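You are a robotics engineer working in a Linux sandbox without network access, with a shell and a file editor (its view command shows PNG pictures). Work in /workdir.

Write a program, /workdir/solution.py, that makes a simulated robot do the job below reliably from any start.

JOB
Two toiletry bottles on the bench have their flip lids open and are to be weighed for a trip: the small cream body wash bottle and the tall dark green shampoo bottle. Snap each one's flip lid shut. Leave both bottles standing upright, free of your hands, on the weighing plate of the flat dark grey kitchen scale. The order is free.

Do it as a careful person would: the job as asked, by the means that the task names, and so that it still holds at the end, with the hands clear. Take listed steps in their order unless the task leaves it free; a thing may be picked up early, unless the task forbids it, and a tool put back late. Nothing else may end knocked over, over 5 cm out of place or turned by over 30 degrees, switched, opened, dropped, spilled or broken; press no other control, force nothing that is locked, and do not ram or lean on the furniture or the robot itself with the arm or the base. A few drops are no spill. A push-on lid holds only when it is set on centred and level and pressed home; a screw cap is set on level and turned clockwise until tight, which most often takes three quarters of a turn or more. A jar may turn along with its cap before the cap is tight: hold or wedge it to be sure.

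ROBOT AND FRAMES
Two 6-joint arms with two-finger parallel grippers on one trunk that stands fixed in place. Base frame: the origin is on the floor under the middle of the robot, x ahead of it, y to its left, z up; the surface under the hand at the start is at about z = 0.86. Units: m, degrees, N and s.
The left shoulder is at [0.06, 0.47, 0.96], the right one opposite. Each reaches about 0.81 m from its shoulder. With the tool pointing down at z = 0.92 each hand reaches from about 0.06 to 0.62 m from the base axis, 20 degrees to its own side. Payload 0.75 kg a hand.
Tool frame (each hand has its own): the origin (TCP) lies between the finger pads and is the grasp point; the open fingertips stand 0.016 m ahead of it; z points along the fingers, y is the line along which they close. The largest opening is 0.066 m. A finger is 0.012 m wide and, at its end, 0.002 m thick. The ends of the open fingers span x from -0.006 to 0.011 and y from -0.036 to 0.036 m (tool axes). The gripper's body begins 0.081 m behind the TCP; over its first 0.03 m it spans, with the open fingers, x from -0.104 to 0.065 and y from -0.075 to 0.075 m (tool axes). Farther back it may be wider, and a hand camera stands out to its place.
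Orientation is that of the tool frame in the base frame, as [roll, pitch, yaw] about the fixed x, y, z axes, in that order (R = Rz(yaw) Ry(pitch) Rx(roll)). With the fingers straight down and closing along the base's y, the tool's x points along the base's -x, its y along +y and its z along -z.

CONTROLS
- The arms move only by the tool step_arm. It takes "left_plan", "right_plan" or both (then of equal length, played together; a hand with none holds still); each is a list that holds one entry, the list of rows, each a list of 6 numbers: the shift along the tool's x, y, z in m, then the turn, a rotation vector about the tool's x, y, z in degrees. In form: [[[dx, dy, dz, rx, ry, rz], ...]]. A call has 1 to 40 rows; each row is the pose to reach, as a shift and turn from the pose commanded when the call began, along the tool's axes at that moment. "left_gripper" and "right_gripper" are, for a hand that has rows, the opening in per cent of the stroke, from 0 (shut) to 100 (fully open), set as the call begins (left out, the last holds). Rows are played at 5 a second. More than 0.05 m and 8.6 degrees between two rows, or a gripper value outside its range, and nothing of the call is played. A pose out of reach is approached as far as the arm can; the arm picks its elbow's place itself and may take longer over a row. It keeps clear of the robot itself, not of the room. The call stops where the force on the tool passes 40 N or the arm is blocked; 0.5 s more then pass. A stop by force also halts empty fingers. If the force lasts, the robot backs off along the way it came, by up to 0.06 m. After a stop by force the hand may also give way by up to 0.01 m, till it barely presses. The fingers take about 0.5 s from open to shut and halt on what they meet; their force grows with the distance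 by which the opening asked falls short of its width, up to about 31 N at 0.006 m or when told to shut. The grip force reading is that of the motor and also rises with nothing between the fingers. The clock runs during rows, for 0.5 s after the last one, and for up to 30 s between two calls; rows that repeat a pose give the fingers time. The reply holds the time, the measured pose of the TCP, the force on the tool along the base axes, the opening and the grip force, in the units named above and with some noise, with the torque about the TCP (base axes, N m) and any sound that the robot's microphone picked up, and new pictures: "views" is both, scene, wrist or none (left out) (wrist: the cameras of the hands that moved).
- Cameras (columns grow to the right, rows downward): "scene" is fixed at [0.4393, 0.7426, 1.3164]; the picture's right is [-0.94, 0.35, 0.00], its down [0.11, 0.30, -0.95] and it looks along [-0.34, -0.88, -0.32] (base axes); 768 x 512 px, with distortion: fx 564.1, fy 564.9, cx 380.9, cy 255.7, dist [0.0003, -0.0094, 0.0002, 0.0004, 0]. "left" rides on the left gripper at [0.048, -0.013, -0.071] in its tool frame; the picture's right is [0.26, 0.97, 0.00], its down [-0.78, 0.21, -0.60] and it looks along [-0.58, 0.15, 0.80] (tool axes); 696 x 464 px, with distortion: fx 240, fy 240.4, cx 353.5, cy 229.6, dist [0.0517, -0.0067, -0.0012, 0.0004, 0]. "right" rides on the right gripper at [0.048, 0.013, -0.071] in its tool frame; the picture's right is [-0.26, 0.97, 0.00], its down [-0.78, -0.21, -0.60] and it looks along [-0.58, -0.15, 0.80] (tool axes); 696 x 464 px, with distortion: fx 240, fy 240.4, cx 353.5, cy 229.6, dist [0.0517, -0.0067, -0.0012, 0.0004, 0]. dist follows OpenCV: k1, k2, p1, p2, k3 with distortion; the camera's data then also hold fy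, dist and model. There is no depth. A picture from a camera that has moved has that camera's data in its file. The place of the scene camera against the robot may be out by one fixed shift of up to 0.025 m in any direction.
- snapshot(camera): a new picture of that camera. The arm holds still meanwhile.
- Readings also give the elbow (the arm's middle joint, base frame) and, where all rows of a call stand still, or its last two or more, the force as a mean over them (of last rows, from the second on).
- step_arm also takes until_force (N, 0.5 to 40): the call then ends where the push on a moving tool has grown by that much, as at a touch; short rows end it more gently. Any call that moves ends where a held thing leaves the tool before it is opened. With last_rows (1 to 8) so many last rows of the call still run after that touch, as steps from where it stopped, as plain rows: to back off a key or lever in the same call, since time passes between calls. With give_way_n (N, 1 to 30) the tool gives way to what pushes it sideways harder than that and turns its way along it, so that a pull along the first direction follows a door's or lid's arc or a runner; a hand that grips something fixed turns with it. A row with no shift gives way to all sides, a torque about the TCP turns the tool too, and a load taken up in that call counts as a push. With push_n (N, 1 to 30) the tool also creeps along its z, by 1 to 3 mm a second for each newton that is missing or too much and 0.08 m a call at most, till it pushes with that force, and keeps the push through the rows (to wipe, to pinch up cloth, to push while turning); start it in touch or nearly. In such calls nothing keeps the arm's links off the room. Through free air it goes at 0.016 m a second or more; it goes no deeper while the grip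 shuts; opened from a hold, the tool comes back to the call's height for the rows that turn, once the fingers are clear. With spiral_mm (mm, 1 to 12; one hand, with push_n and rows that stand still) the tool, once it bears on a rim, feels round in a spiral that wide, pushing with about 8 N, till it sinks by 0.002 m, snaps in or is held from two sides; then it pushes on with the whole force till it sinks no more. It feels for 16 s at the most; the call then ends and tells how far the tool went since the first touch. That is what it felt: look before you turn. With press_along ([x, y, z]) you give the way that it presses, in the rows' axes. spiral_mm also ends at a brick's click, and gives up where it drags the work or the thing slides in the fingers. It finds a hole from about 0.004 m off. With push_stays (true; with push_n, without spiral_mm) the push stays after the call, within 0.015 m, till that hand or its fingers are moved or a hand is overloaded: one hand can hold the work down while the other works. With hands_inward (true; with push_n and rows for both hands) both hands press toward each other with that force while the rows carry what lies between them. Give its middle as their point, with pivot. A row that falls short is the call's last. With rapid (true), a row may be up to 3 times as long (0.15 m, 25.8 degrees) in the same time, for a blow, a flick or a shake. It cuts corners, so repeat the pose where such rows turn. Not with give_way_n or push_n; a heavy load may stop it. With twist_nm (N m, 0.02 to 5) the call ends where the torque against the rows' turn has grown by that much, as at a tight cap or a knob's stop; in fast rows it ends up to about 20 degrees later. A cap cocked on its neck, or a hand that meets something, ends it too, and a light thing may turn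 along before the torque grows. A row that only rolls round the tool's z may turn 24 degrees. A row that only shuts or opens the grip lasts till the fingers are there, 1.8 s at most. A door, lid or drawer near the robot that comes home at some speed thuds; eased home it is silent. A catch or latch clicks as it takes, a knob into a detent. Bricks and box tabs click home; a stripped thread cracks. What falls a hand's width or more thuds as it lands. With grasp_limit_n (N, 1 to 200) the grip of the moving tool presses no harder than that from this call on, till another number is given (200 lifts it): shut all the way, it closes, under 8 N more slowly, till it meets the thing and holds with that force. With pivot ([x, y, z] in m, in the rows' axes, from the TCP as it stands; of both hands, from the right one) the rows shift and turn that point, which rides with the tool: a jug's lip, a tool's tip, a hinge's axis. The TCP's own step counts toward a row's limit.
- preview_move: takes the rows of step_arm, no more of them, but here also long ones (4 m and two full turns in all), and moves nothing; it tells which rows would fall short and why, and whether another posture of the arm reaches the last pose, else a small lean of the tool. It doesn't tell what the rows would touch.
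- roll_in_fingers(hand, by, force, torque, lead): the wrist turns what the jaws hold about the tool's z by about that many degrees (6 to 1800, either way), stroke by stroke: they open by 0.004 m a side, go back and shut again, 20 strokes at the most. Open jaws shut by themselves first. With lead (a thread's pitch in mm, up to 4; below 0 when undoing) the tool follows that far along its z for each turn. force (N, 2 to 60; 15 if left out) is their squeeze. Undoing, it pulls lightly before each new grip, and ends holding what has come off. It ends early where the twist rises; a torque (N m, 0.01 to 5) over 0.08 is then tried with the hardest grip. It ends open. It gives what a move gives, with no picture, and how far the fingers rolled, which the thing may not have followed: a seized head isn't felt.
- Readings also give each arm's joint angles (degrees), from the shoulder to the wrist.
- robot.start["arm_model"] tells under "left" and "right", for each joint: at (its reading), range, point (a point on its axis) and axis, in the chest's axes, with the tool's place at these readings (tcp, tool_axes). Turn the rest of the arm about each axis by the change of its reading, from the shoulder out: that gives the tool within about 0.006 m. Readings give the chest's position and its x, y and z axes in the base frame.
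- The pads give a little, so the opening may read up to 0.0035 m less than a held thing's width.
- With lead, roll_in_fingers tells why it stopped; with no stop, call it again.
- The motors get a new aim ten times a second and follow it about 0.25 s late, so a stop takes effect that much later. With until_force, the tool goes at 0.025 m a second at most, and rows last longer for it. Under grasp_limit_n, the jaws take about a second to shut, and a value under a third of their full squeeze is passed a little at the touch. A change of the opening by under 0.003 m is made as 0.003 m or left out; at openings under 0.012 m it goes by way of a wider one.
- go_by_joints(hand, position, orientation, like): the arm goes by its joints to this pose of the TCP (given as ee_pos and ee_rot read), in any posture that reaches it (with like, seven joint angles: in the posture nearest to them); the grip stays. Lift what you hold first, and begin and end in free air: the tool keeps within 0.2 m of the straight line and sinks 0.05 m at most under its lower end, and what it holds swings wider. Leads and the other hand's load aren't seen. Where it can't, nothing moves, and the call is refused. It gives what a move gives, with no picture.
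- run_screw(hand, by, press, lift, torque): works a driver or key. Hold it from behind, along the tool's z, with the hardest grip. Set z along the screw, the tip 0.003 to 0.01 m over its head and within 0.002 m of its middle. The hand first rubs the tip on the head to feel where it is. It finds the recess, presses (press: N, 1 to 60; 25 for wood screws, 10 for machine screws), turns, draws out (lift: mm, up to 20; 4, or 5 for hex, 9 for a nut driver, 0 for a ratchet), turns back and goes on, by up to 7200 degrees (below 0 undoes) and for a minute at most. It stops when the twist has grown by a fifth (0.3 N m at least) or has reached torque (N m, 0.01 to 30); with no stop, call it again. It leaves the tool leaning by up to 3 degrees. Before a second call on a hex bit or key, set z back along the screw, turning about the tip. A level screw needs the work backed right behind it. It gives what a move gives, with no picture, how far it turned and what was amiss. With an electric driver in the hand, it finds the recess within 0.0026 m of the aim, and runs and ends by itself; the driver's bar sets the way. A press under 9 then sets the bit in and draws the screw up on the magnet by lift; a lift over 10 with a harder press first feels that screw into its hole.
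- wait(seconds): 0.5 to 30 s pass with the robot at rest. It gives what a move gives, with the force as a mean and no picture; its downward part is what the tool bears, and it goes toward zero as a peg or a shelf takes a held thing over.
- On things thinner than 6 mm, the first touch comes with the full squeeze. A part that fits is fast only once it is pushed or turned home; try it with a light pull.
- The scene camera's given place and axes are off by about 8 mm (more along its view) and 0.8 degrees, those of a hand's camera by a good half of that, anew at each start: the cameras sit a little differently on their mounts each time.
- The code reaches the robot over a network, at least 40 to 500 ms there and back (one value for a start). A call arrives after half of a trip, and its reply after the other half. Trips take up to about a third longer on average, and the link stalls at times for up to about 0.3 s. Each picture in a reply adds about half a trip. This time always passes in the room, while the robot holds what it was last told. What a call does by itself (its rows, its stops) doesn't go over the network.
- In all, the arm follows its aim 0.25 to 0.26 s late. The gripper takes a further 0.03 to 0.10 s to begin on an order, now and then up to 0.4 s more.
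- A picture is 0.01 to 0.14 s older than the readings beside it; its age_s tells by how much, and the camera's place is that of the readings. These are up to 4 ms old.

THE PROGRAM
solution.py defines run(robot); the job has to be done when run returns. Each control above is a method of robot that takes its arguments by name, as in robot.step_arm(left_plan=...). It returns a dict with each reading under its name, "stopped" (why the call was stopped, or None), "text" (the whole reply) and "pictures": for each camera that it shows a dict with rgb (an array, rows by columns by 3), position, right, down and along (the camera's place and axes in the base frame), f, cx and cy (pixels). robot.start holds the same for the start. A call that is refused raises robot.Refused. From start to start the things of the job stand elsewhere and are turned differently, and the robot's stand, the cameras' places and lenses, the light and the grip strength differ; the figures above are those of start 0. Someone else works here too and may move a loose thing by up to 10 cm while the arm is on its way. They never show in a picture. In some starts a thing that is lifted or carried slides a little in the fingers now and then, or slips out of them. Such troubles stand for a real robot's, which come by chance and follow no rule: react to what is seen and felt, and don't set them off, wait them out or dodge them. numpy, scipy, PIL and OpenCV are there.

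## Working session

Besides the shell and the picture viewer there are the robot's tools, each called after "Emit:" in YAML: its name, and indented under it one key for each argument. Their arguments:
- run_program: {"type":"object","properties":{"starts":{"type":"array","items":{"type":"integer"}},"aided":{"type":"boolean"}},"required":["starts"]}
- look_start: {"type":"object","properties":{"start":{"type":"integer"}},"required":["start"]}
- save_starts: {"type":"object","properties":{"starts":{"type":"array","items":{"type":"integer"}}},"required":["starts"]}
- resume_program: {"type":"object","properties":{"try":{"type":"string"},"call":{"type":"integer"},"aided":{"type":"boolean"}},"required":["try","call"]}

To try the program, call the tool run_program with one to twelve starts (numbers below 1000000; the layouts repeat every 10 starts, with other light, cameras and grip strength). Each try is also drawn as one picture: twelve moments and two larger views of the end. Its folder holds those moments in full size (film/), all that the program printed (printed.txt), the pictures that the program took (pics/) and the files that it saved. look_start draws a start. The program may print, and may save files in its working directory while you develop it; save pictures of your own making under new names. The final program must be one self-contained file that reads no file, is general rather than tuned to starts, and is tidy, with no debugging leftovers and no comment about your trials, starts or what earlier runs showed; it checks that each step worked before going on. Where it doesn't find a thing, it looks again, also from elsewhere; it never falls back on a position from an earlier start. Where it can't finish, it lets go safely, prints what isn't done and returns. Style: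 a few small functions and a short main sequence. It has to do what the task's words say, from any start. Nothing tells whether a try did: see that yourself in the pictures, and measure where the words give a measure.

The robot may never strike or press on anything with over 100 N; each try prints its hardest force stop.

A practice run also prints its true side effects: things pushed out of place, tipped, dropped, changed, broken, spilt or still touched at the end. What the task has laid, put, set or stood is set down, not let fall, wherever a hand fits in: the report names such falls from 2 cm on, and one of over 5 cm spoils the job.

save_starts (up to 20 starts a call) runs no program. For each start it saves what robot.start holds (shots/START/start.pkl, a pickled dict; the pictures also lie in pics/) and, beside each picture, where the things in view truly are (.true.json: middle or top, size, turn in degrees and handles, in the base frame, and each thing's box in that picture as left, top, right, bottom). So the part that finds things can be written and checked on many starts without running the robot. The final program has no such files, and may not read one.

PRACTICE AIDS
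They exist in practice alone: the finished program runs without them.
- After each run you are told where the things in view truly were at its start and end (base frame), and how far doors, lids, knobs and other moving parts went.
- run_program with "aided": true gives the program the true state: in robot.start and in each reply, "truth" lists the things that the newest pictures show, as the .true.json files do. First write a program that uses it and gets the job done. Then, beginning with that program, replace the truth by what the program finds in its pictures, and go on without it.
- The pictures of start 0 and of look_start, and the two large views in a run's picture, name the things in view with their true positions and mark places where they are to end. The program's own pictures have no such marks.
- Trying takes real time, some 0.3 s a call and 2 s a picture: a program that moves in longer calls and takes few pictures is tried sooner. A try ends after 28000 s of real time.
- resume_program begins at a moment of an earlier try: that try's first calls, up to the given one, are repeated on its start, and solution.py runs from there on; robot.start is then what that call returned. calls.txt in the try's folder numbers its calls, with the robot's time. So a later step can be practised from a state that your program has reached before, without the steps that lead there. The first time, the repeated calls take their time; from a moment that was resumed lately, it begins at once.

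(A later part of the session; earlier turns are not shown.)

View /workdir/dev/w.png

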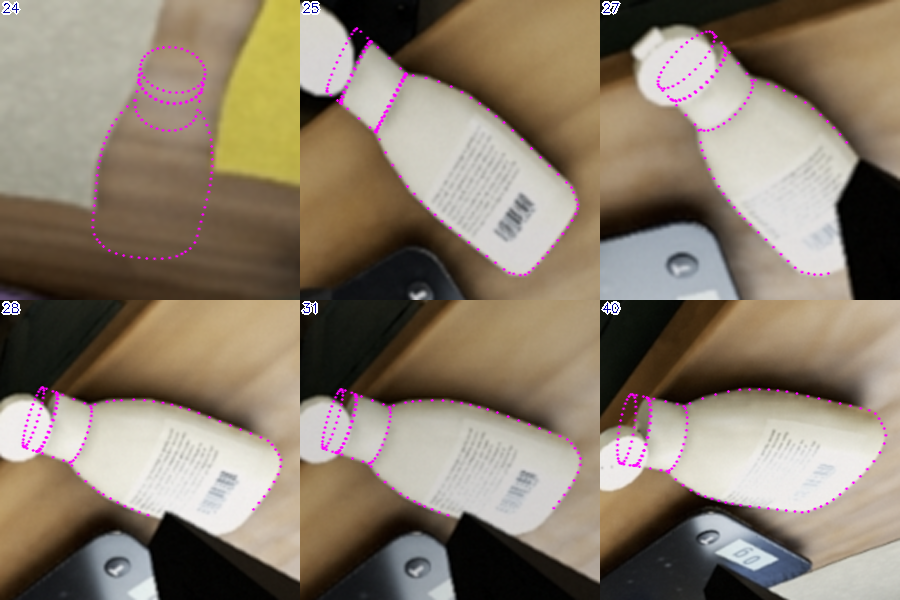

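```bash
cd /workdir/dev; ls; wc -l p_*.py final_v1.py; cat build.sh; cat p_tip.py
```

```text
a.txt
an4.py
b.txt
bak1
base.py
build.sh
cut.sh
ds.py
e1.py
e2.py
e3.py
e4.py
e5.py
f1.py
final_v1.py
fits.pkl
kin.py
lg.sh
lib.py
lk.py
o0.pkl
o1.pkl
p_arm.py
p_head.py
p_job.py
p_log.py
p_see.py
p_shape.py
p_thing.py
p_tip.py
plt.py
sc0.png
sc1.png
sc2.png
settle_stats.py
summ.py
summ2.py
t1.py
t10.py
t11.py
t12.py
t13.py
t14.py
t14b.py
t15.py
t15b.py
t16.py
t17.py
t2.py
t20.py
t21.py
t3.py
t4.py
t5.py
t6.py
t7.py
t8.py
t9.py
t_edge.py
vis.py
w.png
z.png
  179 p_arm.py
   36 p_head.py
  366 p_job.py
   57 p_log.py
  136 p_see.py
   93 p_shape.py
  105 p_thing.py
   11 p_tip.py
  874 final_v1.py
 1857 total
#!/bin/bash
cd /workdir/dev
python - "$@" <<'P'
import sys
parts=['p_head','p_shape','p_see','p_thing','p_arm','p_job']+sys.argv[1:]
open('/workdir/solution.py','w').write('\n\n\n'.join(open(p+'.py').read().strip('\n') for p in parts)+'\n')
P
python -m py_compile /workdir/solution.py && wc -l /workdir/solution.py
# dev only: tips one bottle over at its first transfer, then runs that bottle alone
def run(robot):
    rng=np.random.default_rng(int(robot.start['pictures']['left']['rgb'].sum()))
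    which=int(rng.random()<.4); direction=rng.uniform(0,2*np.pi); transfer=Job.transfer; done=[]
    def tip(self,arm,bottle,helper,seen):
        if done: return transfer(self,arm,bottle,helper,seen)
        done.append(1); foot=bottle.foot; pos,axes=arm.pose; rot=turn(np.cross(UP,heading(direction))*np.radians(32))
        print('TIP',bottle.name,round(np.degrees(direction)))
        arm.move(pos+.02*UP,axes,.05); arm.move(foot+.017*UP+rot@(pos-foot),rot@axes,.05); arm.grip(STROKE)
    Job.transfer=tip
    job=Job(robot); job.survey(); job.attempt('test',job.finish,job.bottles[which])
```

```bash
cd /workdir/dev; cat p_head.py p_thing.py p_arm.py p_job.py
```

```text
from contextlib import suppress
from copy import copy
from itertools import product
from types import SimpleNamespace

import cv2
import numpy as np
from scipy.spatial.transform import Rotation

UP = np.array([0.0, 0.0, 1.0])
BENCH_Z = 0.86
STROKE = 0.066


class Unfinished(Exception):
    """The job cannot be taken any further."""


def unit(v):
    return v / np.linalg.norm(v, axis=-1, keepdims=True)


def level(v):
    return np.asarray(v) * [1, 1, 0]


def turn(rotvec):
    return cv2.Rodrigues(np.array(rotvec, float))[0]


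def heading(angle):
    return np.stack([np.cos(angle), np.sin(angle), 0 * angle], -1)


def bearing(v):
    return np.arctan2(v[1], v[0])
OPEN, SHUT = 110, 5


class Thing:
    """Something to be found: its shape, a colour test for probe points on it, and where it was last seen."""

    def __init__(self, name, parts, height, probes, tint):
        self.name, self.parts, self.height, self.probes, self.tint = name, parts, height, np.array(probes), tint
        self.hinged, self.floor, self.pose, self.sighting = parts[-1].hinged, BENCH_Z, None, None
        if self.hinged:
            lying = [laid_down(part) for part in parts[:3]]
            self.fallen = Thing("fallen " + name, lying, lying[0].points[:, 2].max(), self.probes @ LAY.T, tint)

    @property
    def top(self):
        return self.pose[:3]

    @property
    def foot(self):
        return self.top - self.height * UP

    @property
    def tilt(self):
        return np.degrees(np.hypot(*self.pose[3:5]))

    @property
    def lid(self):
        return np.degrees(self.pose[6])

    def points(self, which=slice(None)):
        placed = frames(self.pose)
        return np.concatenate([p.points @ placed[p.hinged][0].T + placed[p.hinged][1] for p in self.parts[which]])

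    def near(self, pose, distance, degrees):
        """Whether it stands about where the pose has it; the yaw only counts while the lid is open."""
        turned = self.lid > SHUT and np.cos(self.pose[5] - pose[5]) < np.cos(np.radians(degrees))
        return np.linalg.norm(self.top - pose[:3]) < distance and not turned

    def refine(self, view, pose, yaw_spread=0.3):
        prior = np.r_[pose[:2], self.floor + self.height, 0, 0, pose[5:]]
        return view.refine(self.parts, pose, prior, np.array([0.05, 0.05, 0.02, 0.06, 0.06, yaw_spread, 0.3]))

    def tinted(self, view, pose):
        rot, origin = frames(pose)[0]
        pixels = view.project(self.probes @ rot.T + origin)[:, None]
        return self.tint(*np.median(sample(view.picture["rgb"], pixels)[:, 0], 0))

    def search(self, view, centre, radius):
        """Fits from a scan of the whole picture, for the thing standing within radius of the centre."""
        fits, yaws = [], np.radians(np.arange(0, 360, 30 if self.hinged else 10))
        lid = np.radians(OPEN if self.pose is None else self.lid)
        for stage in ([view.halved(), view] if self.hinged else [view.halved()]):
            rows, columns = np.nonzero(stage.free[12::24, 12::24])
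            rays = stage.ray(12 + 12j + 24 * (columns + 1j * rows))
            spots = stage.eye + rays * (self.floor + self.height - stage.eye[2]) / np.minimum(rays[:, 2:], -1e-3)
            spots = spots[np.linalg.norm(level(spots - centre), axis=1) < radius]
            guesses = ranked(stage.slide(self.parts, np.r_[s, 0, 0, yaw, lid], 14) for s, yaw in product(spots, yaws))
            guesses = [pose for pose in guesses[:200] if self.tinted(stage, pose)]
            fits += [self.refine(view, self.refine(stage, pose).pose) for pose in guesses[:20]]
        return [fit for fit in fits if self.tinted(view, fit.pose)]

    def track(self, view, pose):
        """Fits close to a pose."""
        guesses = [np.r_[view.eye + (pose[:3] - view.eye) * far, 0, 0, pose[5:]] for far in (0.92, 1, 1.08)]
        return [self.refine(view, self.refine(stage, stage.slide(self.parts, guess, 24)[1]).pose)
                for stage, guess in product((view.halved(), view), guesses)]

    def read_lid(self, view, pose):
        """The best fit over all yaws and lid angles. A shut lid hardly shows its yaw, so the last one is favoured."""
        def score(fit):
            change = np.cos(fit.pose[5:] - self.pose[5:])
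            return fit.merit + 8 * (change > 0.95).sum() + 12 * (change[0] > 0.997)

        same = np.r_[pose[:5], self.pose[5:]]
        fits = [self.refine(view, same), self.refine(view, np.r_[same[:6], 0], yaw_spread=0.02)]
        for lid in (0, 20, 45, 70, 90, 110, 140):
            yaws = self.pose[5] + np.radians(np.arange(-180, 180, 15)) * (1 if lid > 30 else 0.4)
            guesses = ranked(view.slide(self.parts, np.r_[pose[:5], yaw, np.radians(lid)], 14) for yaw in yaws)
            fits += [self.refine(view, guess) for guess in guesses[:6]]
        return max(fits, key=score)

    def find(self, view):
        """The thing in this view, at or around its last place; None if it isn't seen."""
        def score(fit):
            standing = abs(fit.pose[2] - self.floor - self.height) < 0.045 and np.hypot(*fit.pose[3:5]) < 0.2
            if not standing or not self.hinged and np.cos(fit.pose[5] - self.pose[5]) < 0.5:
                return 0
            near = np.linalg.norm(fit.pose[:3] - self.top) < 0.03
            return fit.match - 0.05 if not near else fit.match if self.hinged else fit.whole

        fits = self.track(view, self.pose)
        if max(map(score, fits)) < 0.34:
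            fits += self.search(view, self.top, 0.17)
        best = max(fits, key=score).pose
        fit = self.read_lid(view, best) if self.hinged else max(fits + self.track(view, best), key=score)
        return fit if score(fit) > 0.22 else None


def things():
    return (Thing("body wash", BODY_WASH, 0.127, list(product((-0.007, 0.007), (-0.007, 0.007), [0])),
                  lambda r, g, b: r > 100 and b > 0.68 * r and g < r + 15),
            Thing("shampoo", SHAMPOO, 0.197, [(0, 0, z) for z in np.linspace(-0.1, -0.04, 5)],
                  lambda r, g, b: r < 80),
            Thing("scale", SCALE, 0.018, list(product((-0.07, 0, 0.05), (-0.05, 0, 0.05), [0])),
                  lambda r, g, b: r < b + 30))
# Moving.

SAFE_Z = 1.13


def tool_axes(azimuth, pitch, roll=0.0):
    """Tool frames whose fingers point along azimuth, pitch below level (radians)."""
    angles = np.stack(np.broadcast_arrays(azimuth, np.pi / 2 + pitch, roll), -1)
    return Rotation.from_euler("ZYZ", angles).as_matrix()


def camera_axes(picture):
    return np.transpose([picture["right"], picture["down"], picture["along"]])


class Arm:
    """One arm, moved to absolute poses. Joint friction is fed forward; joint offsets are learnt from what it sees."""

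    def __init__(self, robot, side):
        self.robot, self.side = robot, side
        model, picture = robot.start["arm_model"][side], robot.start["pictures"][side]
        points = np.array(model["point"])
        self.shoulder = points[1] + robot.start["chest position"]
        self.upper, self.fore, self.hand = np.linalg.norm(np.diff([*points[1::2], model["tcp"]], axis=0), axis=1)
        self.perch = np.array([0.27, 0.27 * np.sign(self.shoulder[1]), 1.28])
        self.slack, self.offsets, self.lessons, self.clicked = np.zeros(3), np.zeros(6), [], False
        self.read(robot.start)
        pos, axes = self.raw
        self.nominal = (picture["position"] - pos) @ axes, axes.T @ camera_axes(picture)
        self.eye, self.optics = find_mount(picture, *self.nominal)

    def read(self, reply):
        self.reply, self.stopped, self.width = reply, reply.get("stopped"), reply[self.side + "_width"]
        self.clicked |= "click" in reply.get("text", "")
        axes = Rotation.from_euler("xyz", reply[self.side + "_ee_rot"], degrees=True).as_matrix()
        self.raw = np.array(reply[self.side + "_ee_pos"]), axes

    @property
    def pose(self):
        return self.bend(*self.raw, self.offsets)

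    @property
    def holding(self):
        return 0.02 < self.width < 0.035

    def azimuth(self, point):
        return bearing(point - self.shoulder)

    def posture(self, pos, axes):
        """Base, shoulder and elbow angles for tool poses, and the wrist's offset from the shoulder."""
        wrist = pos - self.hand * axes[..., 2] - self.shoulder
        span = np.linalg.norm(wrist, axis=-1)
        corner = lambda a, b: np.arccos(np.clip((span**2 + a * a - b * b) / (2 * span * a), -1, 1))
        rise, drop = corner(self.upper, self.fore), corner(self.fore, self.upper)
        base = np.arctan2(wrist[..., 1], wrist[..., 0])
        return np.stack([base, -np.arcsin(wrist[..., 2] / span) - rise, rise + drop], -1), wrist

    def strain(self, pos, axes):
        """Zero for easy poses, growing toward the edge of reach and the wrist's limits."""
        q, wrist = self.posture(pos, axes)
        span, reach = np.linalg.norm(wrist, axis=-1), np.linalg.norm(wrist[..., :2], axis=-1)
        slope = (q[..., 1] + q[..., 2])[..., None]
        forearm = heading(q[..., 0]) * np.cos(slope) - UP * np.sin(slope)
        below = -heading(q[..., 0]) * np.sin(slope) - UP * np.cos(slope)
        bend = np.degrees(np.arctan2((axes[..., 2] * below).sum(-1), (axes[..., 2] * forearm).sum(-1)))
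        excess = [(span - (self.upper + self.fore - 0.04)) / 0.015, (0.17 - reach) / 0.03,
                  (22 - bend) / 8, (bend - 108) / 6]
        return sum(np.maximum(e, 0) ** 2 for e in excess)

    def joints(self, pos, axes):
        """A point on each joint's axis and its direction, from the shoulder out."""
        q, wrist = self.posture(pos, axes)
        across = np.cross(UP, heading(q[0]))
        elbow = self.upper * turn(across * q[1]) @ heading(q[0])
        forearm = unit(wrist - elbow)
        return (self.shoulder + np.array([0 * UP, 0 * UP, elbow, wrist, wrist, wrist]),
                np.array([UP, across, across, forearm, unit(np.cross(forearm, axes[:, 2])), axes[:, 2]]))

    def bend(self, pos, axes, angles):
        """The tool's pose with each joint turned on by its angle."""
        for point, axis, angle in reversed(list(zip(*self.joints(pos, axes), angles))):
            rot = turn(axis * angle)
            pos, axes = point + rot @ (pos - point), rot @ axes
        return pos, axes

    def lead(self, pos, axes):
        """The command under which friction and sag leave the readings at this pose."""
        far = np.hypot(*self.posture(pos, axes)[1][:2]) - 0.35
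        friction, sag = np.array([0.13, 0.9 + 2.0 * far, 0.42]), np.array([0, 0.7 + 3.3 * far, 0])
        return self.bend(pos, axes, np.radians(self.slack * friction - sag))

    def step(self, rows, opening, **orders):
        orders[self.side + "_plan"] = [rows]
        if opening is not None:
            orders[self.side + "_gripper"] = 100 * opening / STROKE
        self.read(self.robot.step_arm(**orders))
        return not self.stopped

    def play(self, poses, opening):
        """Runs through tool poses, one a row, in a single call; False if it was stopped."""
        start_pos, start_axes = self.raw if self.stopped else self.lead(*self.raw)
        rows, last = [], self.posture(*self.pose)[0]
        for pose in poses:
            q = self.posture(*pose)[0]
            self.slack, last = np.clip(self.slack + np.clip(np.degrees(q - last) / 0.1, -1, 1), -1, 1), q
            pos, axes = self.lead(*self.bend(*pose, -self.offsets))
            spin = Rotation.from_matrix(start_axes.T @ axes).as_rotvec(degrees=True)
            rows.append(np.r_[start_axes.T @ (pos - start_pos), spin].tolist())
        return self.step(rows, opening)

    def move(self, pos, axes, speed=0.1, opening=None):
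        """Goes to a pose in a straight line, easing in and out; False if it was stopped."""
        start_pos, start_axes = self.pose
        spin = Rotation.from_matrix(axes @ start_axes.T).as_rotvec()
        seconds = max(np.linalg.norm(pos - start_pos) / speed, np.linalg.norm(spin) / 0.5)
        shares = (1 - np.cos(np.linspace(0, np.pi, int(8 * seconds) + 3)[1:])) / 2
        poses = [(start_pos + s * (pos - start_pos), turn(s * spin) @ start_axes) for s in shares]
        return all(self.play(poses[first:first + 40], opening) for first in range(0, len(poses), 40))

    def settle(self, pos, axes):
        """Moves to a pose. Corrections come from behind, so that friction acts alike; False if it was stopped."""
        for tolerance in (0.0015, 0.0015, 0.002, 0.0025, 0.003):
            error = np.linalg.norm(self.pose[0] - pos)
            if error < tolerance:
                break
            way = [pos] if error > 0.01 else [pos - 0.008 * axes[:, 2], pos]
            if not all(self.move(point, axes, 0.04) for point in way):
                return False
        return True

    def travel(self, pos, axes):
        """Goes to a pose by a way that passes above the bottles."""
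        raised = lambda p, a: (p + (UP - a[:, 2]) * max(SAFE_Z - p[2], 0) / (1 - a[2, 2]), a)
        for goal in (raised(*self.pose), raised(pos, axes), (pos, axes)):
            if np.linalg.norm(self.pose[0] - goal[0]) + 0.2 * np.linalg.norm(self.pose[1] - goal[1]) > 0.015:
                if not (self.move(*goal) or self.move(*goal, speed=0.04)):
                    raise Unfinished(f"the {self.side} arm is blocked")

    def rest(self, swing=-15, pitch=72):
        """Goes high up on its own side, from where the camera overlooks the bench."""
        self.travel(self.perch, tool_axes(*np.radians([swing * np.sign(self.perch[1]), pitch])))

    def overlook(self, point):
        """Goes high up on its own side and turns the camera toward a point."""
        way = unit(point - self.perch)
        self.travel(self.perch, tool_axes(bearing(way), min(0.3 - np.arcsin(way[2]), 1.4)))

    def grip(self, opening, force=200):
        self.step([[0.0] * 6] * 5, opening, grasp_limit_n=force)

    def let_go(self):
        self.grip(STROKE)
        pos, axes = self.pose
        self.move(pos - 0.055 * axes[:, 2] + 0.005 * UP, axes, 0.05)

    def view(self, hidden=()):
        picture = self.robot.snapshot(camera=self.side)["pictures"][self.side]
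        axes = Rotation.from_matrix(camera_axes(picture) @ self.nominal[1].T).as_matrix()
        self.raw = picture["position"] - axes @ self.nominal[0], axes
        pos, axes = self.pose
        fingers = [pos + hull @ axes.T for hull in finger_hulls(self.width)]
        return View(picture, pos + axes @ self.eye, axes @ self.optics, [*fingers, *hidden])

    def learn(self, thing, pose):
        """Sets the joint offsets so that things stand upright on their floor and stay put between two looks."""
        points, axes = self.joints(*self.pose)
        slopes = np.c_[np.cross(axes, pose[:3] - points), axes].T
        lesson = np.c_[slopes, pose[:6] - slopes @ self.offsets]
        blur = 0.002 + 0.01 * np.linalg.norm(pose[:3] - self.pose[0])
        self.lessons += [(lesson[2] - np.eye(7)[6] * (thing.floor + thing.height)) / blur, *lesson[3:5] / 0.016]
        if thing.sighting and thing.sighting[0] is self and np.linalg.norm(pose[:3] - thing.top) < 0.03:
< truncated lines 313-402 >
...e."""
        for swing, pitch in ((-15, 72), (-15, 58), (-45, 70), (20, 70), (-15, 86)):
            fits = []
            for arm in self.arms:
                arm.rest(swing, pitch)
                view, centre = arm.view(), np.array([0.4, arm.shoulder[1] / 2, 0])
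                fits += [(fit.match, fit.pose, thing) for thing in guises for fit in thing.search(view, centre, 0.5)]
            match, pose, thing = max(fits, key=lambda fit: fit[0], default=(0, None, None))
            if match > 0.3:
                known, thing.pose, thing.sighting = thing.pose, pose, None
                if self.inspect(self.nearest(thing.top), thing, sure=0.33):
                    return thing
                thing.pose = known
        raise Unfinished(f"the {guises[0].name} was not found")

    def relocate(self, arm, thing):
        """Finds a thing again, near its last place or anywhere; a bottle that has fallen over is stood up."""
        for _ in range(4):
            if self.inspect(arm, thing, sure=0.3 * thing.hinged):
                return
            if self.discover(thing, *[thing.fallen] if thing.hinged else []) is thing:
                return
            self.stand_up(self.nearest(thing.fallen.top), thing)
        raise Unfinished(f"the {thing.name} could not be stood up")

    def effort(self, arm, bottle, pos, axes):
        """The cost of tool poses and their approach: strain, and the other bottle's nearness to the hand."""
        cost = arm.strain(pos, axes) + arm.strain(pos - 0.07 * axes[..., 2], axes)
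        for other in self.bottles:
            if other is not bottle and other.pose is not None:
                local = (other.top + np.outer([0.01, -0.05], UP) - pos) @ axes
                room = np.linalg.norm(local[..., :2], axis=-1) - np.interp(local[..., 2], [-0.07, 0.04], [0.13, 0.04])
                cost = cost + (np.minimum(room, 0) ** 2).sum(-1) / 0.01**2
        return cost

    def pinch_axes(self, arm, bottle):
        swing, pitch, roll = grid(np.arange(-80, 81, 5), np.arange(30, 91, 5), np.arange(-90, 91, 5))
        axes = tool_axes(arm.azimuth(bottle.top) + swing, pitch, roll)
        closing = jaw(bottle, axes)
        skew = np.arccos(np.clip(unit(level(closing)) @ heading(bottle.pose[5]), -1, 1))
        cost = miss(np.arcsin(closing[:, 2]), 10, 6) + miss(skew, 0, 15) + miss(swing, 0, 45) + miss(pitch, 55, 20)
        cost += miss(roll, 0, 60) + arm.strain(bottle.top + 0.04 * (heading(bottle.pose[5]) + UP), axes) / 3
        return axes[np.argmin(cost + self.effort(arm, bottle, bottle.top, axes))]

    def grasp_axes(self, arm, bottle):
        """A grasp on the cap that spares the lid's tab, at a pitch that also reaches the scale."""
        swing, pitch = grid(np.arange(-80, 81, 2.5), np.arange(15, 56, 2.5))
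        azimuth, goal = arm.azimuth(bottle.top) + swing, self.spot(bottle) + UP * bottle.height
        axes = tool_axes(azimuth, pitch)
        tab = np.degrees(np.arccos(-np.cos(azimuth - bottle.pose[5])))
        cost = (np.maximum(np.minimum(tab - 35, 158 - tab), 0) / 6) ** 2 + miss(swing, 0, 40) + miss(pitch, 45, 15)
        cost += self.effort(arm, bottle, bottle.top, axes) + arm.strain(goal, tool_axes(arm.azimuth(goal), pitch))
        return axes[np.argmin(cost)]

    def lever_axes(self, arm, fallen):
        """A grasp across a lying bottle's cap, from which the hand can turn up with it."""
        outward = np.sign(np.cos(fallen.pose[5] - arm.azimuth(fallen.top)))
        lean, azimuth = np.radians(np.arange(0, 41, 5)), fallen.pose[5] + np.pi * (outward < 0)
        first, last = (tool_axes(azimuth, np.pi / 2 + outward * angle) for angle in (lean, lean - LEVER))
        raised = fallen.top + 0.15 * (UP - heading(fallen.pose[5]))
        return first[np.argmin(self.effort(arm, fallen, fallen.top, first) + arm.strain(raised, last) - lean)]

    def close_in(self, arm, bottle, aim, axes, gaps):
        """Nears a pose step by step, looking after each; False if the bottle isn't as it was."""
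        before = bottle.pose
        for gap in gaps:
            arrived = arm.settle(aim(bottle, axes) - gap * axes[:, 2], axes)
            if not (arrived and self.look(arm, bottle) and bottle.near(before, 0.015, 18)):
                return False
        return True

    def approach(self, arm, bottle, choose, aim):
        """Brings the open fingers to stand just short of the cap, and gives their axes."""
        for _ in range(5):
            axes, planned = choose(arm, bottle), bottle.pose
            arm.travel(aim(bottle, axes) - 0.08 * axes[:, 2] + 0.015 * UP, axes)
            if not self.look(arm, bottle):
                self.relocate(arm, bottle)
            elif bottle.near(planned, 0.025, 14) and self.close_in(arm, bottle, aim, axes, (STANDOFF, STANDOFF)):
                return axes
        raise Unfinished(f"the {bottle.name} could not be approached")

    def stand_up(self, arm, bottle):
        """Raises a fallen bottle over its heel by a light grip on its cap, which swivels in the fingers at first."""
        fallen, bottle.pose = bottle.fallen, None
        axes = self.approach(arm, fallen, self.lever_axes, lever_point)
        if self.close_in(arm, fallen, lever_point, axes, (0.022, 0)):
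            arm.grip(0, 6)
        along = heading(fallen.pose[5])
        heel, pivot = fallen.top - bottle.height * along - fallen.height * UP, np.cross(along, UP)
        cap = fallen.top - 0.006 * along
        if arm.holding:
            angles = np.linspace(0, np.pi / 2, 36)[1:]
            turns = [turn(pivot * max(angle + LEVER - np.pi / 2, 0)) for angle in angles]
            arm.play([(heel + turn(pivot * angle) @ (cap - heel) + rot @ (arm.pose[0] - cap), rot @ arm.pose[1])
                      for angle, rot in zip(angles, turns)], None)
        arm.let_go()
        bottle.floor = self.floor_at(heel - fallen.height * along)
        bottle.pose = np.r_[heel[:2] - fallen.height * along[:2], bottle.floor + bottle.height, 0, 0, fallen.pose[5], 0]

    def back_off(self, arm, bottle):
        """Lets go and looks at the bottle; False if it had to be searched for."""
        arm.let_go()
        bottle.sighting = None
        if not self.look(arm, bottle):
            self.relocate(arm, bottle)
            return False
        return True

    def raise_lid(self, arm, bottle, axes):
        """Pinches the lid upright against the collar, so that the bottle is not pushed over."""
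        if self.close_in(arm, bottle, pinch_point, axes, (0.022, 0)):
            start, closing = pinch_point(bottle, axes), jaw(bottle, axes)
            shift = closing * ((bottle.top - start) @ closing + 0.002)
            for share, width in ((0.33, 0.056), (0.67, 0.046), (1, 0.038), (1, 0.033)):
                arm.move(start + share * shift, axes, opening=width)
        return self.back_off(arm, bottle)

    def press_lid(self, arm, bottle, axes):
        """Folds the lid over with the shut fingertips and presses it until it clicks."""
        tip = lambda back, up: bottle.top + back * heading(bottle.pose[5]) + (up + drop(axes)) * UP - axes @ TIP
        behind, arm.clicked = np.interp(bottle.lid, (30, 65), (0.022, 0.045)), False
        arm.move(tip(0.01, 0.06), axes)
        arm.move(tip(behind, 0.05), axes, opening=0)
        arm.settle(tip(behind, 0.021), axes)
        for back, up in ((0.02, 0.021), (0.006, 0.019), (-0.003, 0.012)):
            arm.move(tip(back, up), axes, 0.03)
        for _ in range(5):
            if arm.clicked or arm.stopped:
                break
            arm.move(level(tip(-0.004, 0)) + UP * (arm.pose[0][2] - 0.004), axes, 0.02)
        arm.move(tip(-0.004, 0.025), axes, 0.04)
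        bottle.pose[6] = 0
        self.back_off(arm, bottle)

    def shut_lid(self, arm, bottle):
        """One try at shutting the lid."""
        axes, arm.clicked = self.approach(arm, bottle, self.pinch_axes, pinch_point), False
        if bottle.lid < SHUT or bottle.lid > 100 and not self.raise_lid(arm, bottle, axes):
            return
        if bottle.lid < 103 and not (arm.clicked and bottle.lid < SHUT):
            self.press_lid(arm, bottle, axes)

    def spot(self, bottle, corner=None):
        """The bottle's place on the plate: the two stand at opposite ends of a diagonal."""
        corner = self.corner if corner is None else corner
        reach = 0.031 if bottle is self.bottles[0] else -0.028
        return self.scale.top + turn(UP * self.scale.pose[5]) @ (PLATE + reach * corner)

    def assign(self):
        """Gives each bottle the nearer arm, and takes the diagonal that keeps each closest to its arm."""
        self.hands = {bottle: self.nearest(bottle.top) for bottle in self.bottles}
        self.corner = min(np.array(list(product((-1, 1), (-1, 1), [0]))), key=lambda corner: sum(
            np.linalg.norm(self.spot(bottle, corner) - arm.shoulder) ** 4 for bottle, arm in self.hands.items()))

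    def carry(self, arm, bottle, point, height, swing, speed):
        """Moves the held bottle, upright and turned by swing, to hang over a point; False if it doesn't get there."""
        pos, axes = arm.pose
        change = turn(UP * swing) @ turn(-level(bottle.pose[3:6]))
        goal = level(point) + (height + bottle.height) * UP + change @ (pos - bottle.top)
        held = (bottle.top - pos) @ axes
        for _ in range(3):
            if arm.move(goal, change @ axes, speed) or not arm.holding:
                break
        pos, axes = arm.pose
        bottle.pose = np.r_[pos + axes @ held, 0, 0, bottle.pose[5] + swing, bottle.pose[6]]
        bottle.floor = bottle.foot[2]
        return arm.holding and not arm.stopped

    def hold_over(self, arm, bottle, point, azimuth):
        """Carries the bottle until it is seen hanging upright over a point, clear of the plate."""
        height = BENCH_Z + self.scale.height + HOVER
        for _ in range(3):
            if not self.carry(arm, bottle, point, height, azimuth - bearing(arm.pose[1][:, 2]), 0.05):
                return False
            self.look_in_hand(arm, bottle)
            if has_slid(arm, bottle) or bottle.foot[2] > height - 0.004 and bottle.tilt < 2:
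                break
        return True

    def look_in_hand(self, arm, bottle):
        """Updates how the bottle hangs in the fingers."""
        fit = max(bottle.track(arm.view(), bottle.pose), key=lambda fit: fit.match)
        if fit.match > 0.25:
            bottle.pose = fit.pose

    def floor_at(self, point):
        local = abs((point - self.scale.top) @ turn(UP * self.scale.pose[5]))
        return BENCH_Z + self.scale.height * (local[0] < 0.11 and local[1] < 0.085)

    def set_down(self, arm, bottle, point):
        for height in self.floor_at(point) + np.array([0.01, 0.003, -0.003]):
            if height < bottle.foot[2] and not self.carry(arm, bottle, point, height, 0, 0.02):
                break

    def watch(self, helper, seen):
        """Looks at the scale with the idle arm and follows any shift from the pose seen; gives the pose now seen."""
        view, twin = helper.view(), copy(self.scale)
        twin.pose = twin.pose if seen is None else seen
        fit = twin.find(view)
        if not fit or seen is not None and view.judge(SCALE, seen, 0).whole > 0.6 * fit.whole:
            return seen
        if seen is not None:
            new, old = (unit(pose[:3] - view.eye) for pose in (fit.pose, seen))
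            shift = (new / new[2] - old / old[2]) * (self.scale.top[2] - view.eye[2])
            if np.linalg.norm(shift) > 0.012:
                self.scale.pose = self.scale.pose + np.r_[shift, 0, 0, fit.pose[5] - seen[5], 0]
                self.scale.sighting = None
        return fit.pose

    def transfer(self, arm, bottle, helper, seen):
        """Takes the held bottle to the plate. It is set down at once if it slides, and back if the way is blocked."""
        origin, point, azimuth = bottle.foot, bottle.foot, bearing(arm.pose[1][:, 2])
        for _ in range(5):
            if not self.hold_over(arm, bottle, point, azimuth):
                break
            if has_slid(arm, bottle):
                return self.set_down(arm, bottle, bottle.foot)
            seen, spot = self.watch(helper, seen), self.spot(bottle)
            if np.linalg.norm(level(spot - point)) < 0.002:
                return self.set_down(arm, bottle, point)
            point, azimuth = spot, arm.azimuth(spot)
        if arm.holding:
            self.hold_over(arm, bottle, origin, arm.azimuth(origin))
            self.set_down(arm, bottle, origin)

    def weigh(self, arm, bottle):
        """One try at taking the bottle by its cap and standing it on the plate."""
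        helper = self.arms[arm is self.arms[0]]
        helper.overlook(self.scale.top)
        self.relocate(arm, self.scale)
        seen = self.watch(helper, None)
        axes = self.approach(arm, bottle, self.grasp_axes, grasp_point)
        if bottle.lid < SHUT and self.close_in(arm, bottle, grasp_point, axes, (0.022, 0)):
            arm.grip(0)
            if arm.holding:
                self.transfer(arm, bottle, helper, seen)
                bottle.floor = self.floor_at(bottle.top)
                bottle.pose[2] = bottle.floor + bottle.height
        self.back_off(arm, bottle)

    def finish(self, bottle):
        """Works on a bottle until it is seen shut and standing on the plate."""
        arm = self.hands[bottle]
        for _ in range(9):
            if bottle.lid > SHUT:
                self.shut_lid(arm, bottle)
            elif np.linalg.norm(bottle.foot - self.spot(bottle)) > 0.016 or bottle.tilt > 8:
                self.weigh(arm, bottle)
            else:
                return arm.rest()
        raise Unfinished(f"the {bottle.name} did not end up shut on the plate")

    def survey(self):
        for thing in (*self.bottles, self.scale):
            self.discover(thing)
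        self.assign()
        for arm in self.arms:
            arm.rest()

    def recheck(self, bottle):
        for thing in (self.scale, bottle):
            self.relocate(self.hands[bottle], thing)
        self.finish(bottle)

    def attempt(self, goal, step, *arguments):
        """Runs a step; if it fails, tells what isn't done and takes the hands clear."""
        try:
            step(*arguments)
            return True
        except self.troubles as trouble:
            print(f"Not done: {goal} ({trouble})")
        for arm in self.arms:
            with suppress(*self.troubles):
                arm.grip(STROKE)
                arm.rest()
        return False


def run(robot):
    job = Job(robot)
    if job.attempt("shutting and weighing both bottles", job.survey):
        placed = [b for b in job.bottles if job.attempt(f"shutting and weighing the {b.name}", job.finish, b)]
        for bottle in reversed(placed):
            job.attempt(f"the last check of the {bottle.name}", job.recheck, bottle)
```

```bash
cd /workdir/dev; sed -n 168,179p p_arm.py; sed -n 1,85p p_job.py; cat p_log.py; cat summ2.py lg.sh
```

```text
        lesson = np.c_[slopes, pose[:6] - slopes @ self.offsets]
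        blur = 0.002 + 0.01 * np.linalg.norm(pose[:3] - self.pose[0])
        self.lessons += [(lesson[2] - np.eye(7)[6] * (thing.floor + thing.height)) / blur, *lesson[3:5] / 0.016]
        if thing.sighting and thing.sighting[0] is self and np.linalg.norm(pose[:3] - thing.top) < 0.03:
            change = lesson - thing.sighting[1]
            self.lessons += [*change[:2] / (1.4 * blur), change[5] / 0.025 * (not thing.hinged)]
        rows, weights = np.array(self.lessons), 1.0
        for _ in range(8):
            normal = rows.T * weights @ rows
            self.offsets = -np.linalg.solve(normal[:6, :6] + np.eye(6) / 0.05**2, normal[:6, 6])
            weights = 1 / (1 + (rows @ np.r_[self.offsets, 1] / 2) ** 2)
        thing.pose, thing.sighting = np.r_[lesson @ np.r_[self.offsets, 1], pose[6]], (self, lesson)
# The job.

TIP = np.array([0.0025, 0.0, 0.017])
PLATE = np.array([-0.018, 0.0, 0.0])
STANDOFF = 0.05
HOVER = 0.019
LEVER = np.radians(55)


def grid(*ranges):
    return [np.radians(g.ravel()) for g in np.meshgrid(*ranges)]


def miss(angle, wanted, spread):
    return ((np.degrees(angle) - wanted) / spread) ** 2


def drop(axes):
    """How far the lower corner of a fingertip lies under its middle."""
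    return 0.005 * abs(axes[2, 0])


def jaw(bottle, axes):
    """The fingers' closing direction, toward the hinge."""
    return axes[..., 1] * np.sign(axes[..., 1] @ heading(bottle.pose[5]))[..., None]


def pinch_point(bottle, axes):
    """Where the open fingers stand, one before the collar and one behind the lid, with equal room."""
    pos = bottle.top + 0.01 * level(axes[:, 2]) - 0.009 * UP - axes @ TIP
    extent = (bottle.points(slice(1, 3)) - pos) @ axes[:, 1]
    return pos + axes[:, 1] * (extent.max() + extent.min()) / 2


def grasp_point(bottle, axes):
    return bottle.top + 0.005 * unit(level(axes[:, 2])) + (drop(axes) - 0.0135) * UP - axes @ TIP


def lever_point(fallen, axes):
    return fallen.top - 0.006 * heading(fallen.pose[5]) + 0.007 * axes[:, 2] - axes @ TIP


def has_slid(arm, bottle):
    """Whether the bottle has sunk so far that the fingers hold its lid rather than its collar."""
    return arm.pose[0][2] - grasp_point(bottle, arm.pose[1])[2] > 0.008


class Job:
    def __init__(self, robot):
        self.arms = Arm(robot, "left"), Arm(robot, "right")
        *self.bottles, self.scale = things()
        self.hands, self.corner, self.troubles = {}, None, (Unfinished, robot.Refused)

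    def nearest(self, point):
        return min(self.arms, key=lambda arm: np.linalg.norm(point - arm.shoulder))

    def look(self, arm, thing):
        """Takes a picture and updates the thing's pose; gives how well it matched, or 0."""
        hidden = [b.points() for b in self.bottles if b.pose is not None and not thing.hinged]
        fit = thing.find(arm.view(hidden))
        if fit:
            arm.learn(thing, fit.pose)
        return fit.match if fit else 0

    def inspect(self, arm, thing, sure=0.0):
        """Looks at a thing from above, from one side after another, until two views have shown it."""
        distance, slant = (0.23, 0.33) if thing.hinged else (0.4, 0.5)
        swing, pitch = grid(np.arange(-50, 51, 5), np.arange(30, 86, 2.5))
        sight, matches = arm.eye + distance * arm.optics @ unit([0, -slant, 1]), []
        for aside in (25, -5, -35, 45):
            axes = tool_axes(arm.azimuth(thing.top) + swing, pitch)
            pos = thing.top - axes @ sight
            low = np.maximum(SAFE_Z - pos[:, 2], 0) / 0.01
            best = np.argmin(arm.strain(pos, axes) + miss(swing, aside, 12) + miss(pitch, 75, 20) + low**2)
            arm.travel(pos[best], axes[best])
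            matches.append(self.look(arm, thing))
            if matches[-1] and max(matches) > sure and np.count_nonzero(matches) > 1:
                return True
        return False

    def discover(self, *guises):
        """Searches the bench for a thing with both cameras, makes sure of it from closer by and gives its guise."""
        for swing, pitch in ((-15, 72), (-15, 58), (-45, 70), (20, 70), (-15, 86)):
            fits = []
            for arm in self.arms:
import pickle, time, traceback
_f=open('log.txt','w'); LOG=[]; _T={}; _depth=[0]
def say(*a): _f.write('  '*_depth[0]+' '.join(str(x) for x in a)+'\n'); _f.flush()
_N={'body wash':'body wash bottle','shampoo':'shampoo bottle','scale':'kitchen scale','fallen body wash':'body wash bottle','fallen shampoo':'shampoo bottle'}
def _tr(name):
    t=_T.get(_N[name])
    if not t: return ''
    if name=='scale': return f"T {t['centre'][:2]} yaw {(t['yaw']-90)%360:.0f}"
    return f"T {t['centre'][:2]} {t['foot_top_z']} tilt {t['tilt']} yaw {(t['yaw']+90)%360:.0f} lid {_T.get(_N[name]+' flip lid',{}).get('now')}"
def _ps(p): return f"{np.round(p[:3],4).tolist()} tilt {np.degrees(p[3:5]).round(1).tolist()} yaw {np.degrees(p[5])%360:.0f} lid {np.degrees(p[6]):.1f}"
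_cur=['body wash']; _last={}
def _wrap(cls,name,after=None,before=None):
    f=getattr(cls,name)
    def g(self,*a,**k):
        if before: before(self,*a,**k); _depth[0]+=1
        try: r=f(self,*a,**k)
        finally:
            if before: _depth[0]-=1
        if after: after(self,r,*a,**k)
        return r
    setattr(cls,name,g)
def _up(r): _T.update({t['name']:t for t in r.get('truth') or []})
def _step(self,r,rows,opening,*a,**k):
    _up(self.reply); ex=[x for x in self.reply['text'].split('\n') if not x.startswith(('left','right','chest','clock','stops so'))]
    if ex or self.stopped: say('!!',self.side,self.reply['clock'],self.reply['stopped'],ex,self.reply[self.side+'_ft_force'])
def _move(self,r,pos,axes,speed=0.1,opening=None):
    p,A=self.pose; say('mv',self.side[0],self.reply['clock'],np.round(pos,3).tolist(),'err',np.round((p-pos)*1000,1).tolist(),round(np.degrees(np.linalg.norm(Rotation.from_matrix(A@axes.T).as_rotvec())),1),'w',self.width,'F',np.round(self.reply[self.side+'_ft_force']).tolist(),_tr(_cur[0]) if speed<0.09 or opening is not None else '')
def _view(self,r,*a):
    _last['v']=len(LOG); LOG.append(dict(side=self.side,picture=r.picture,eye=r.eye,axes=r.axes,hidden=[np.float32(h) for h in r.hidden],truth=dict(_T),raw=self.raw,width=self.width,offsets=self.offsets,clock=self.reply['clock']))
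def _find(self,r,view,*a): LOG[-1].update(name=self.name,prior=self.pose.copy(),floor=self.floor,fit=r and r.pose)
def _look(self,r,arm,thing): say('LOOK',_last['v'],arm.side[0],thing.name,round(r,2),_ps(thing.pose),'|',_tr(thing.name),'off',np.degrees(arm.offsets).round(1).tolist())
def _hand(self,r,arm,thing): LOG[-1].update(name=thing.name,fit=thing.pose.copy(),floor=thing.floor); say('HAND',_last['v'],_ps(thing.pose),'rel',np.round((thing.top-arm.pose[0])*1000,1).tolist(),'|',_tr(thing.name))
def _search(self,r,*a):
    f=max(r,key=lambda f:f.match,default=None); say('search',_last['v'],self.name,f and (round(f.match,2),_ps(f.pose)))
def _ax(self,r,arm,bottle):
    e=Rotation.from_matrix(r).as_euler('ZYZ'); say('axes swing,pitch,roll',np.degrees([e[0]-arm.azimuth(bottle.top),e[1]-np.pi/2,e[2]]).round().tolist(),'lean',np.degrees(np.arcsin(jaw(bottle,r)[2])).round(),'hinge rel',round((np.degrees(bottle.pose[5]-e[0])+180)%360-180),'strain',arm.strain(bottle.top,r).round(1))
_wrap(Arm,'step',_step); _wrap(Arm,'move',_move); _wrap(Arm,'view',_view); _wrap(Thing,'find',_find); _wrap(Thing,'search',_search)
_wrap(Arm,'grip',lambda s,r,o,*a: say('grip',o,s.width,s.reply[s.side+'_gripper_force'],_tr(_cur[0])))
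_wrap(Job,'look',_look); _wrap(Job,'look_in_hand',_hand); _wrap(Job,'pinch_axes',_ax); _wrap(Job,'grasp_axes',_ax); _wrap(Job,'lever_axes',_ax)
def _hd(n):
    def b(self,*a,**k):
        for x in a:
            if isinstance(x,Thing) and x.hinged: _cur[0]=x.name
        say('>',n,*[x.name for x in a if isinstance(x,Thing)])
    return b
for _n in list(vars(Job)):
    if _n in 'discover inspect approach back_off raise_lid lift_lid press_lid shut_lid transfer weigh finish stand_up recheck'.split(): _wrap(Job,_n,before=_hd(_n))
_wrap(Job,'watch',lambda s,r,h,seen: say('WATCH',_last['v'],LOG[-1].get('fit') is not None and _ps(LOG[-1]['fit']),'moved' if seen is not None and r is not seen else '','|',_tr('scale')))
_run=run
def run(robot):
    t=time.time(); _up(robot.start); snap=robot.snapshot
    def snapshot(**k):
        r=snap(**k); _up(r); return r
    robot.snapshot=snapshot
    try: _run(robot)
    except BaseException: say(traceback.format_exc()); raise
    finally: say('END real',round(time.time()-t),'cpu',round(time.process_time())); pickle.dump(LOG,open('log.pkl','wb'))
import sys,glob,re
for n in sys.argv[1:]:
  for d in sorted(glob.glob(f'/workdir/runs/{int(n):03d}_*'),key=lambda d:int(d.split('start')[1])):
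    try: L=[l.strip() for l in open(d+'/log.txt')]
    except Exception as e: print(d,'no log'); continue
    steps=' '.join(l.split()[1][:5] for l in L if l.startswith('>') and l.split()[1] not in ('back_off','inspect','finish','shut_lid'))
    looks=[(float(re.search(r' (\d\.?\d*) \[',l).group(1)),l.split()[1]) for l in L if l.startswith('LOOK')]
    tilt=[int(x) for l in L for x in re.findall(r'\] tilt (\d+) yaw',l)]
    print(d.split('/')[-1],steps,'| low',sorted(looks)[:2],'maxtilt',max(tilt,default=None),L[-1])
    for l in L:
        if l.startswith('!!') and 'click' not in l: print('    ',l[:110])
        if 'Error' in l: print('    ',l)
    p=open(d+'/printed.txt').read().strip()
    if p: print('    PRINTED',p[:300])
#!/bin/bash
# lg.sh RUN START [from-pattern] [n] [grep]
f=/workdir/runs/$(printf %03d $1)_start$2/log.txt
sed 's/, /,/g; s/  */ /g; s/ off \[.*//; s/np.float64//; s/the commanded pose.*//' $f | awk -v p="${3:-.}" '$0~p{f=1} f' | grep -E "${5:-.}" | head -${4:-40} | cut -c1-175
```

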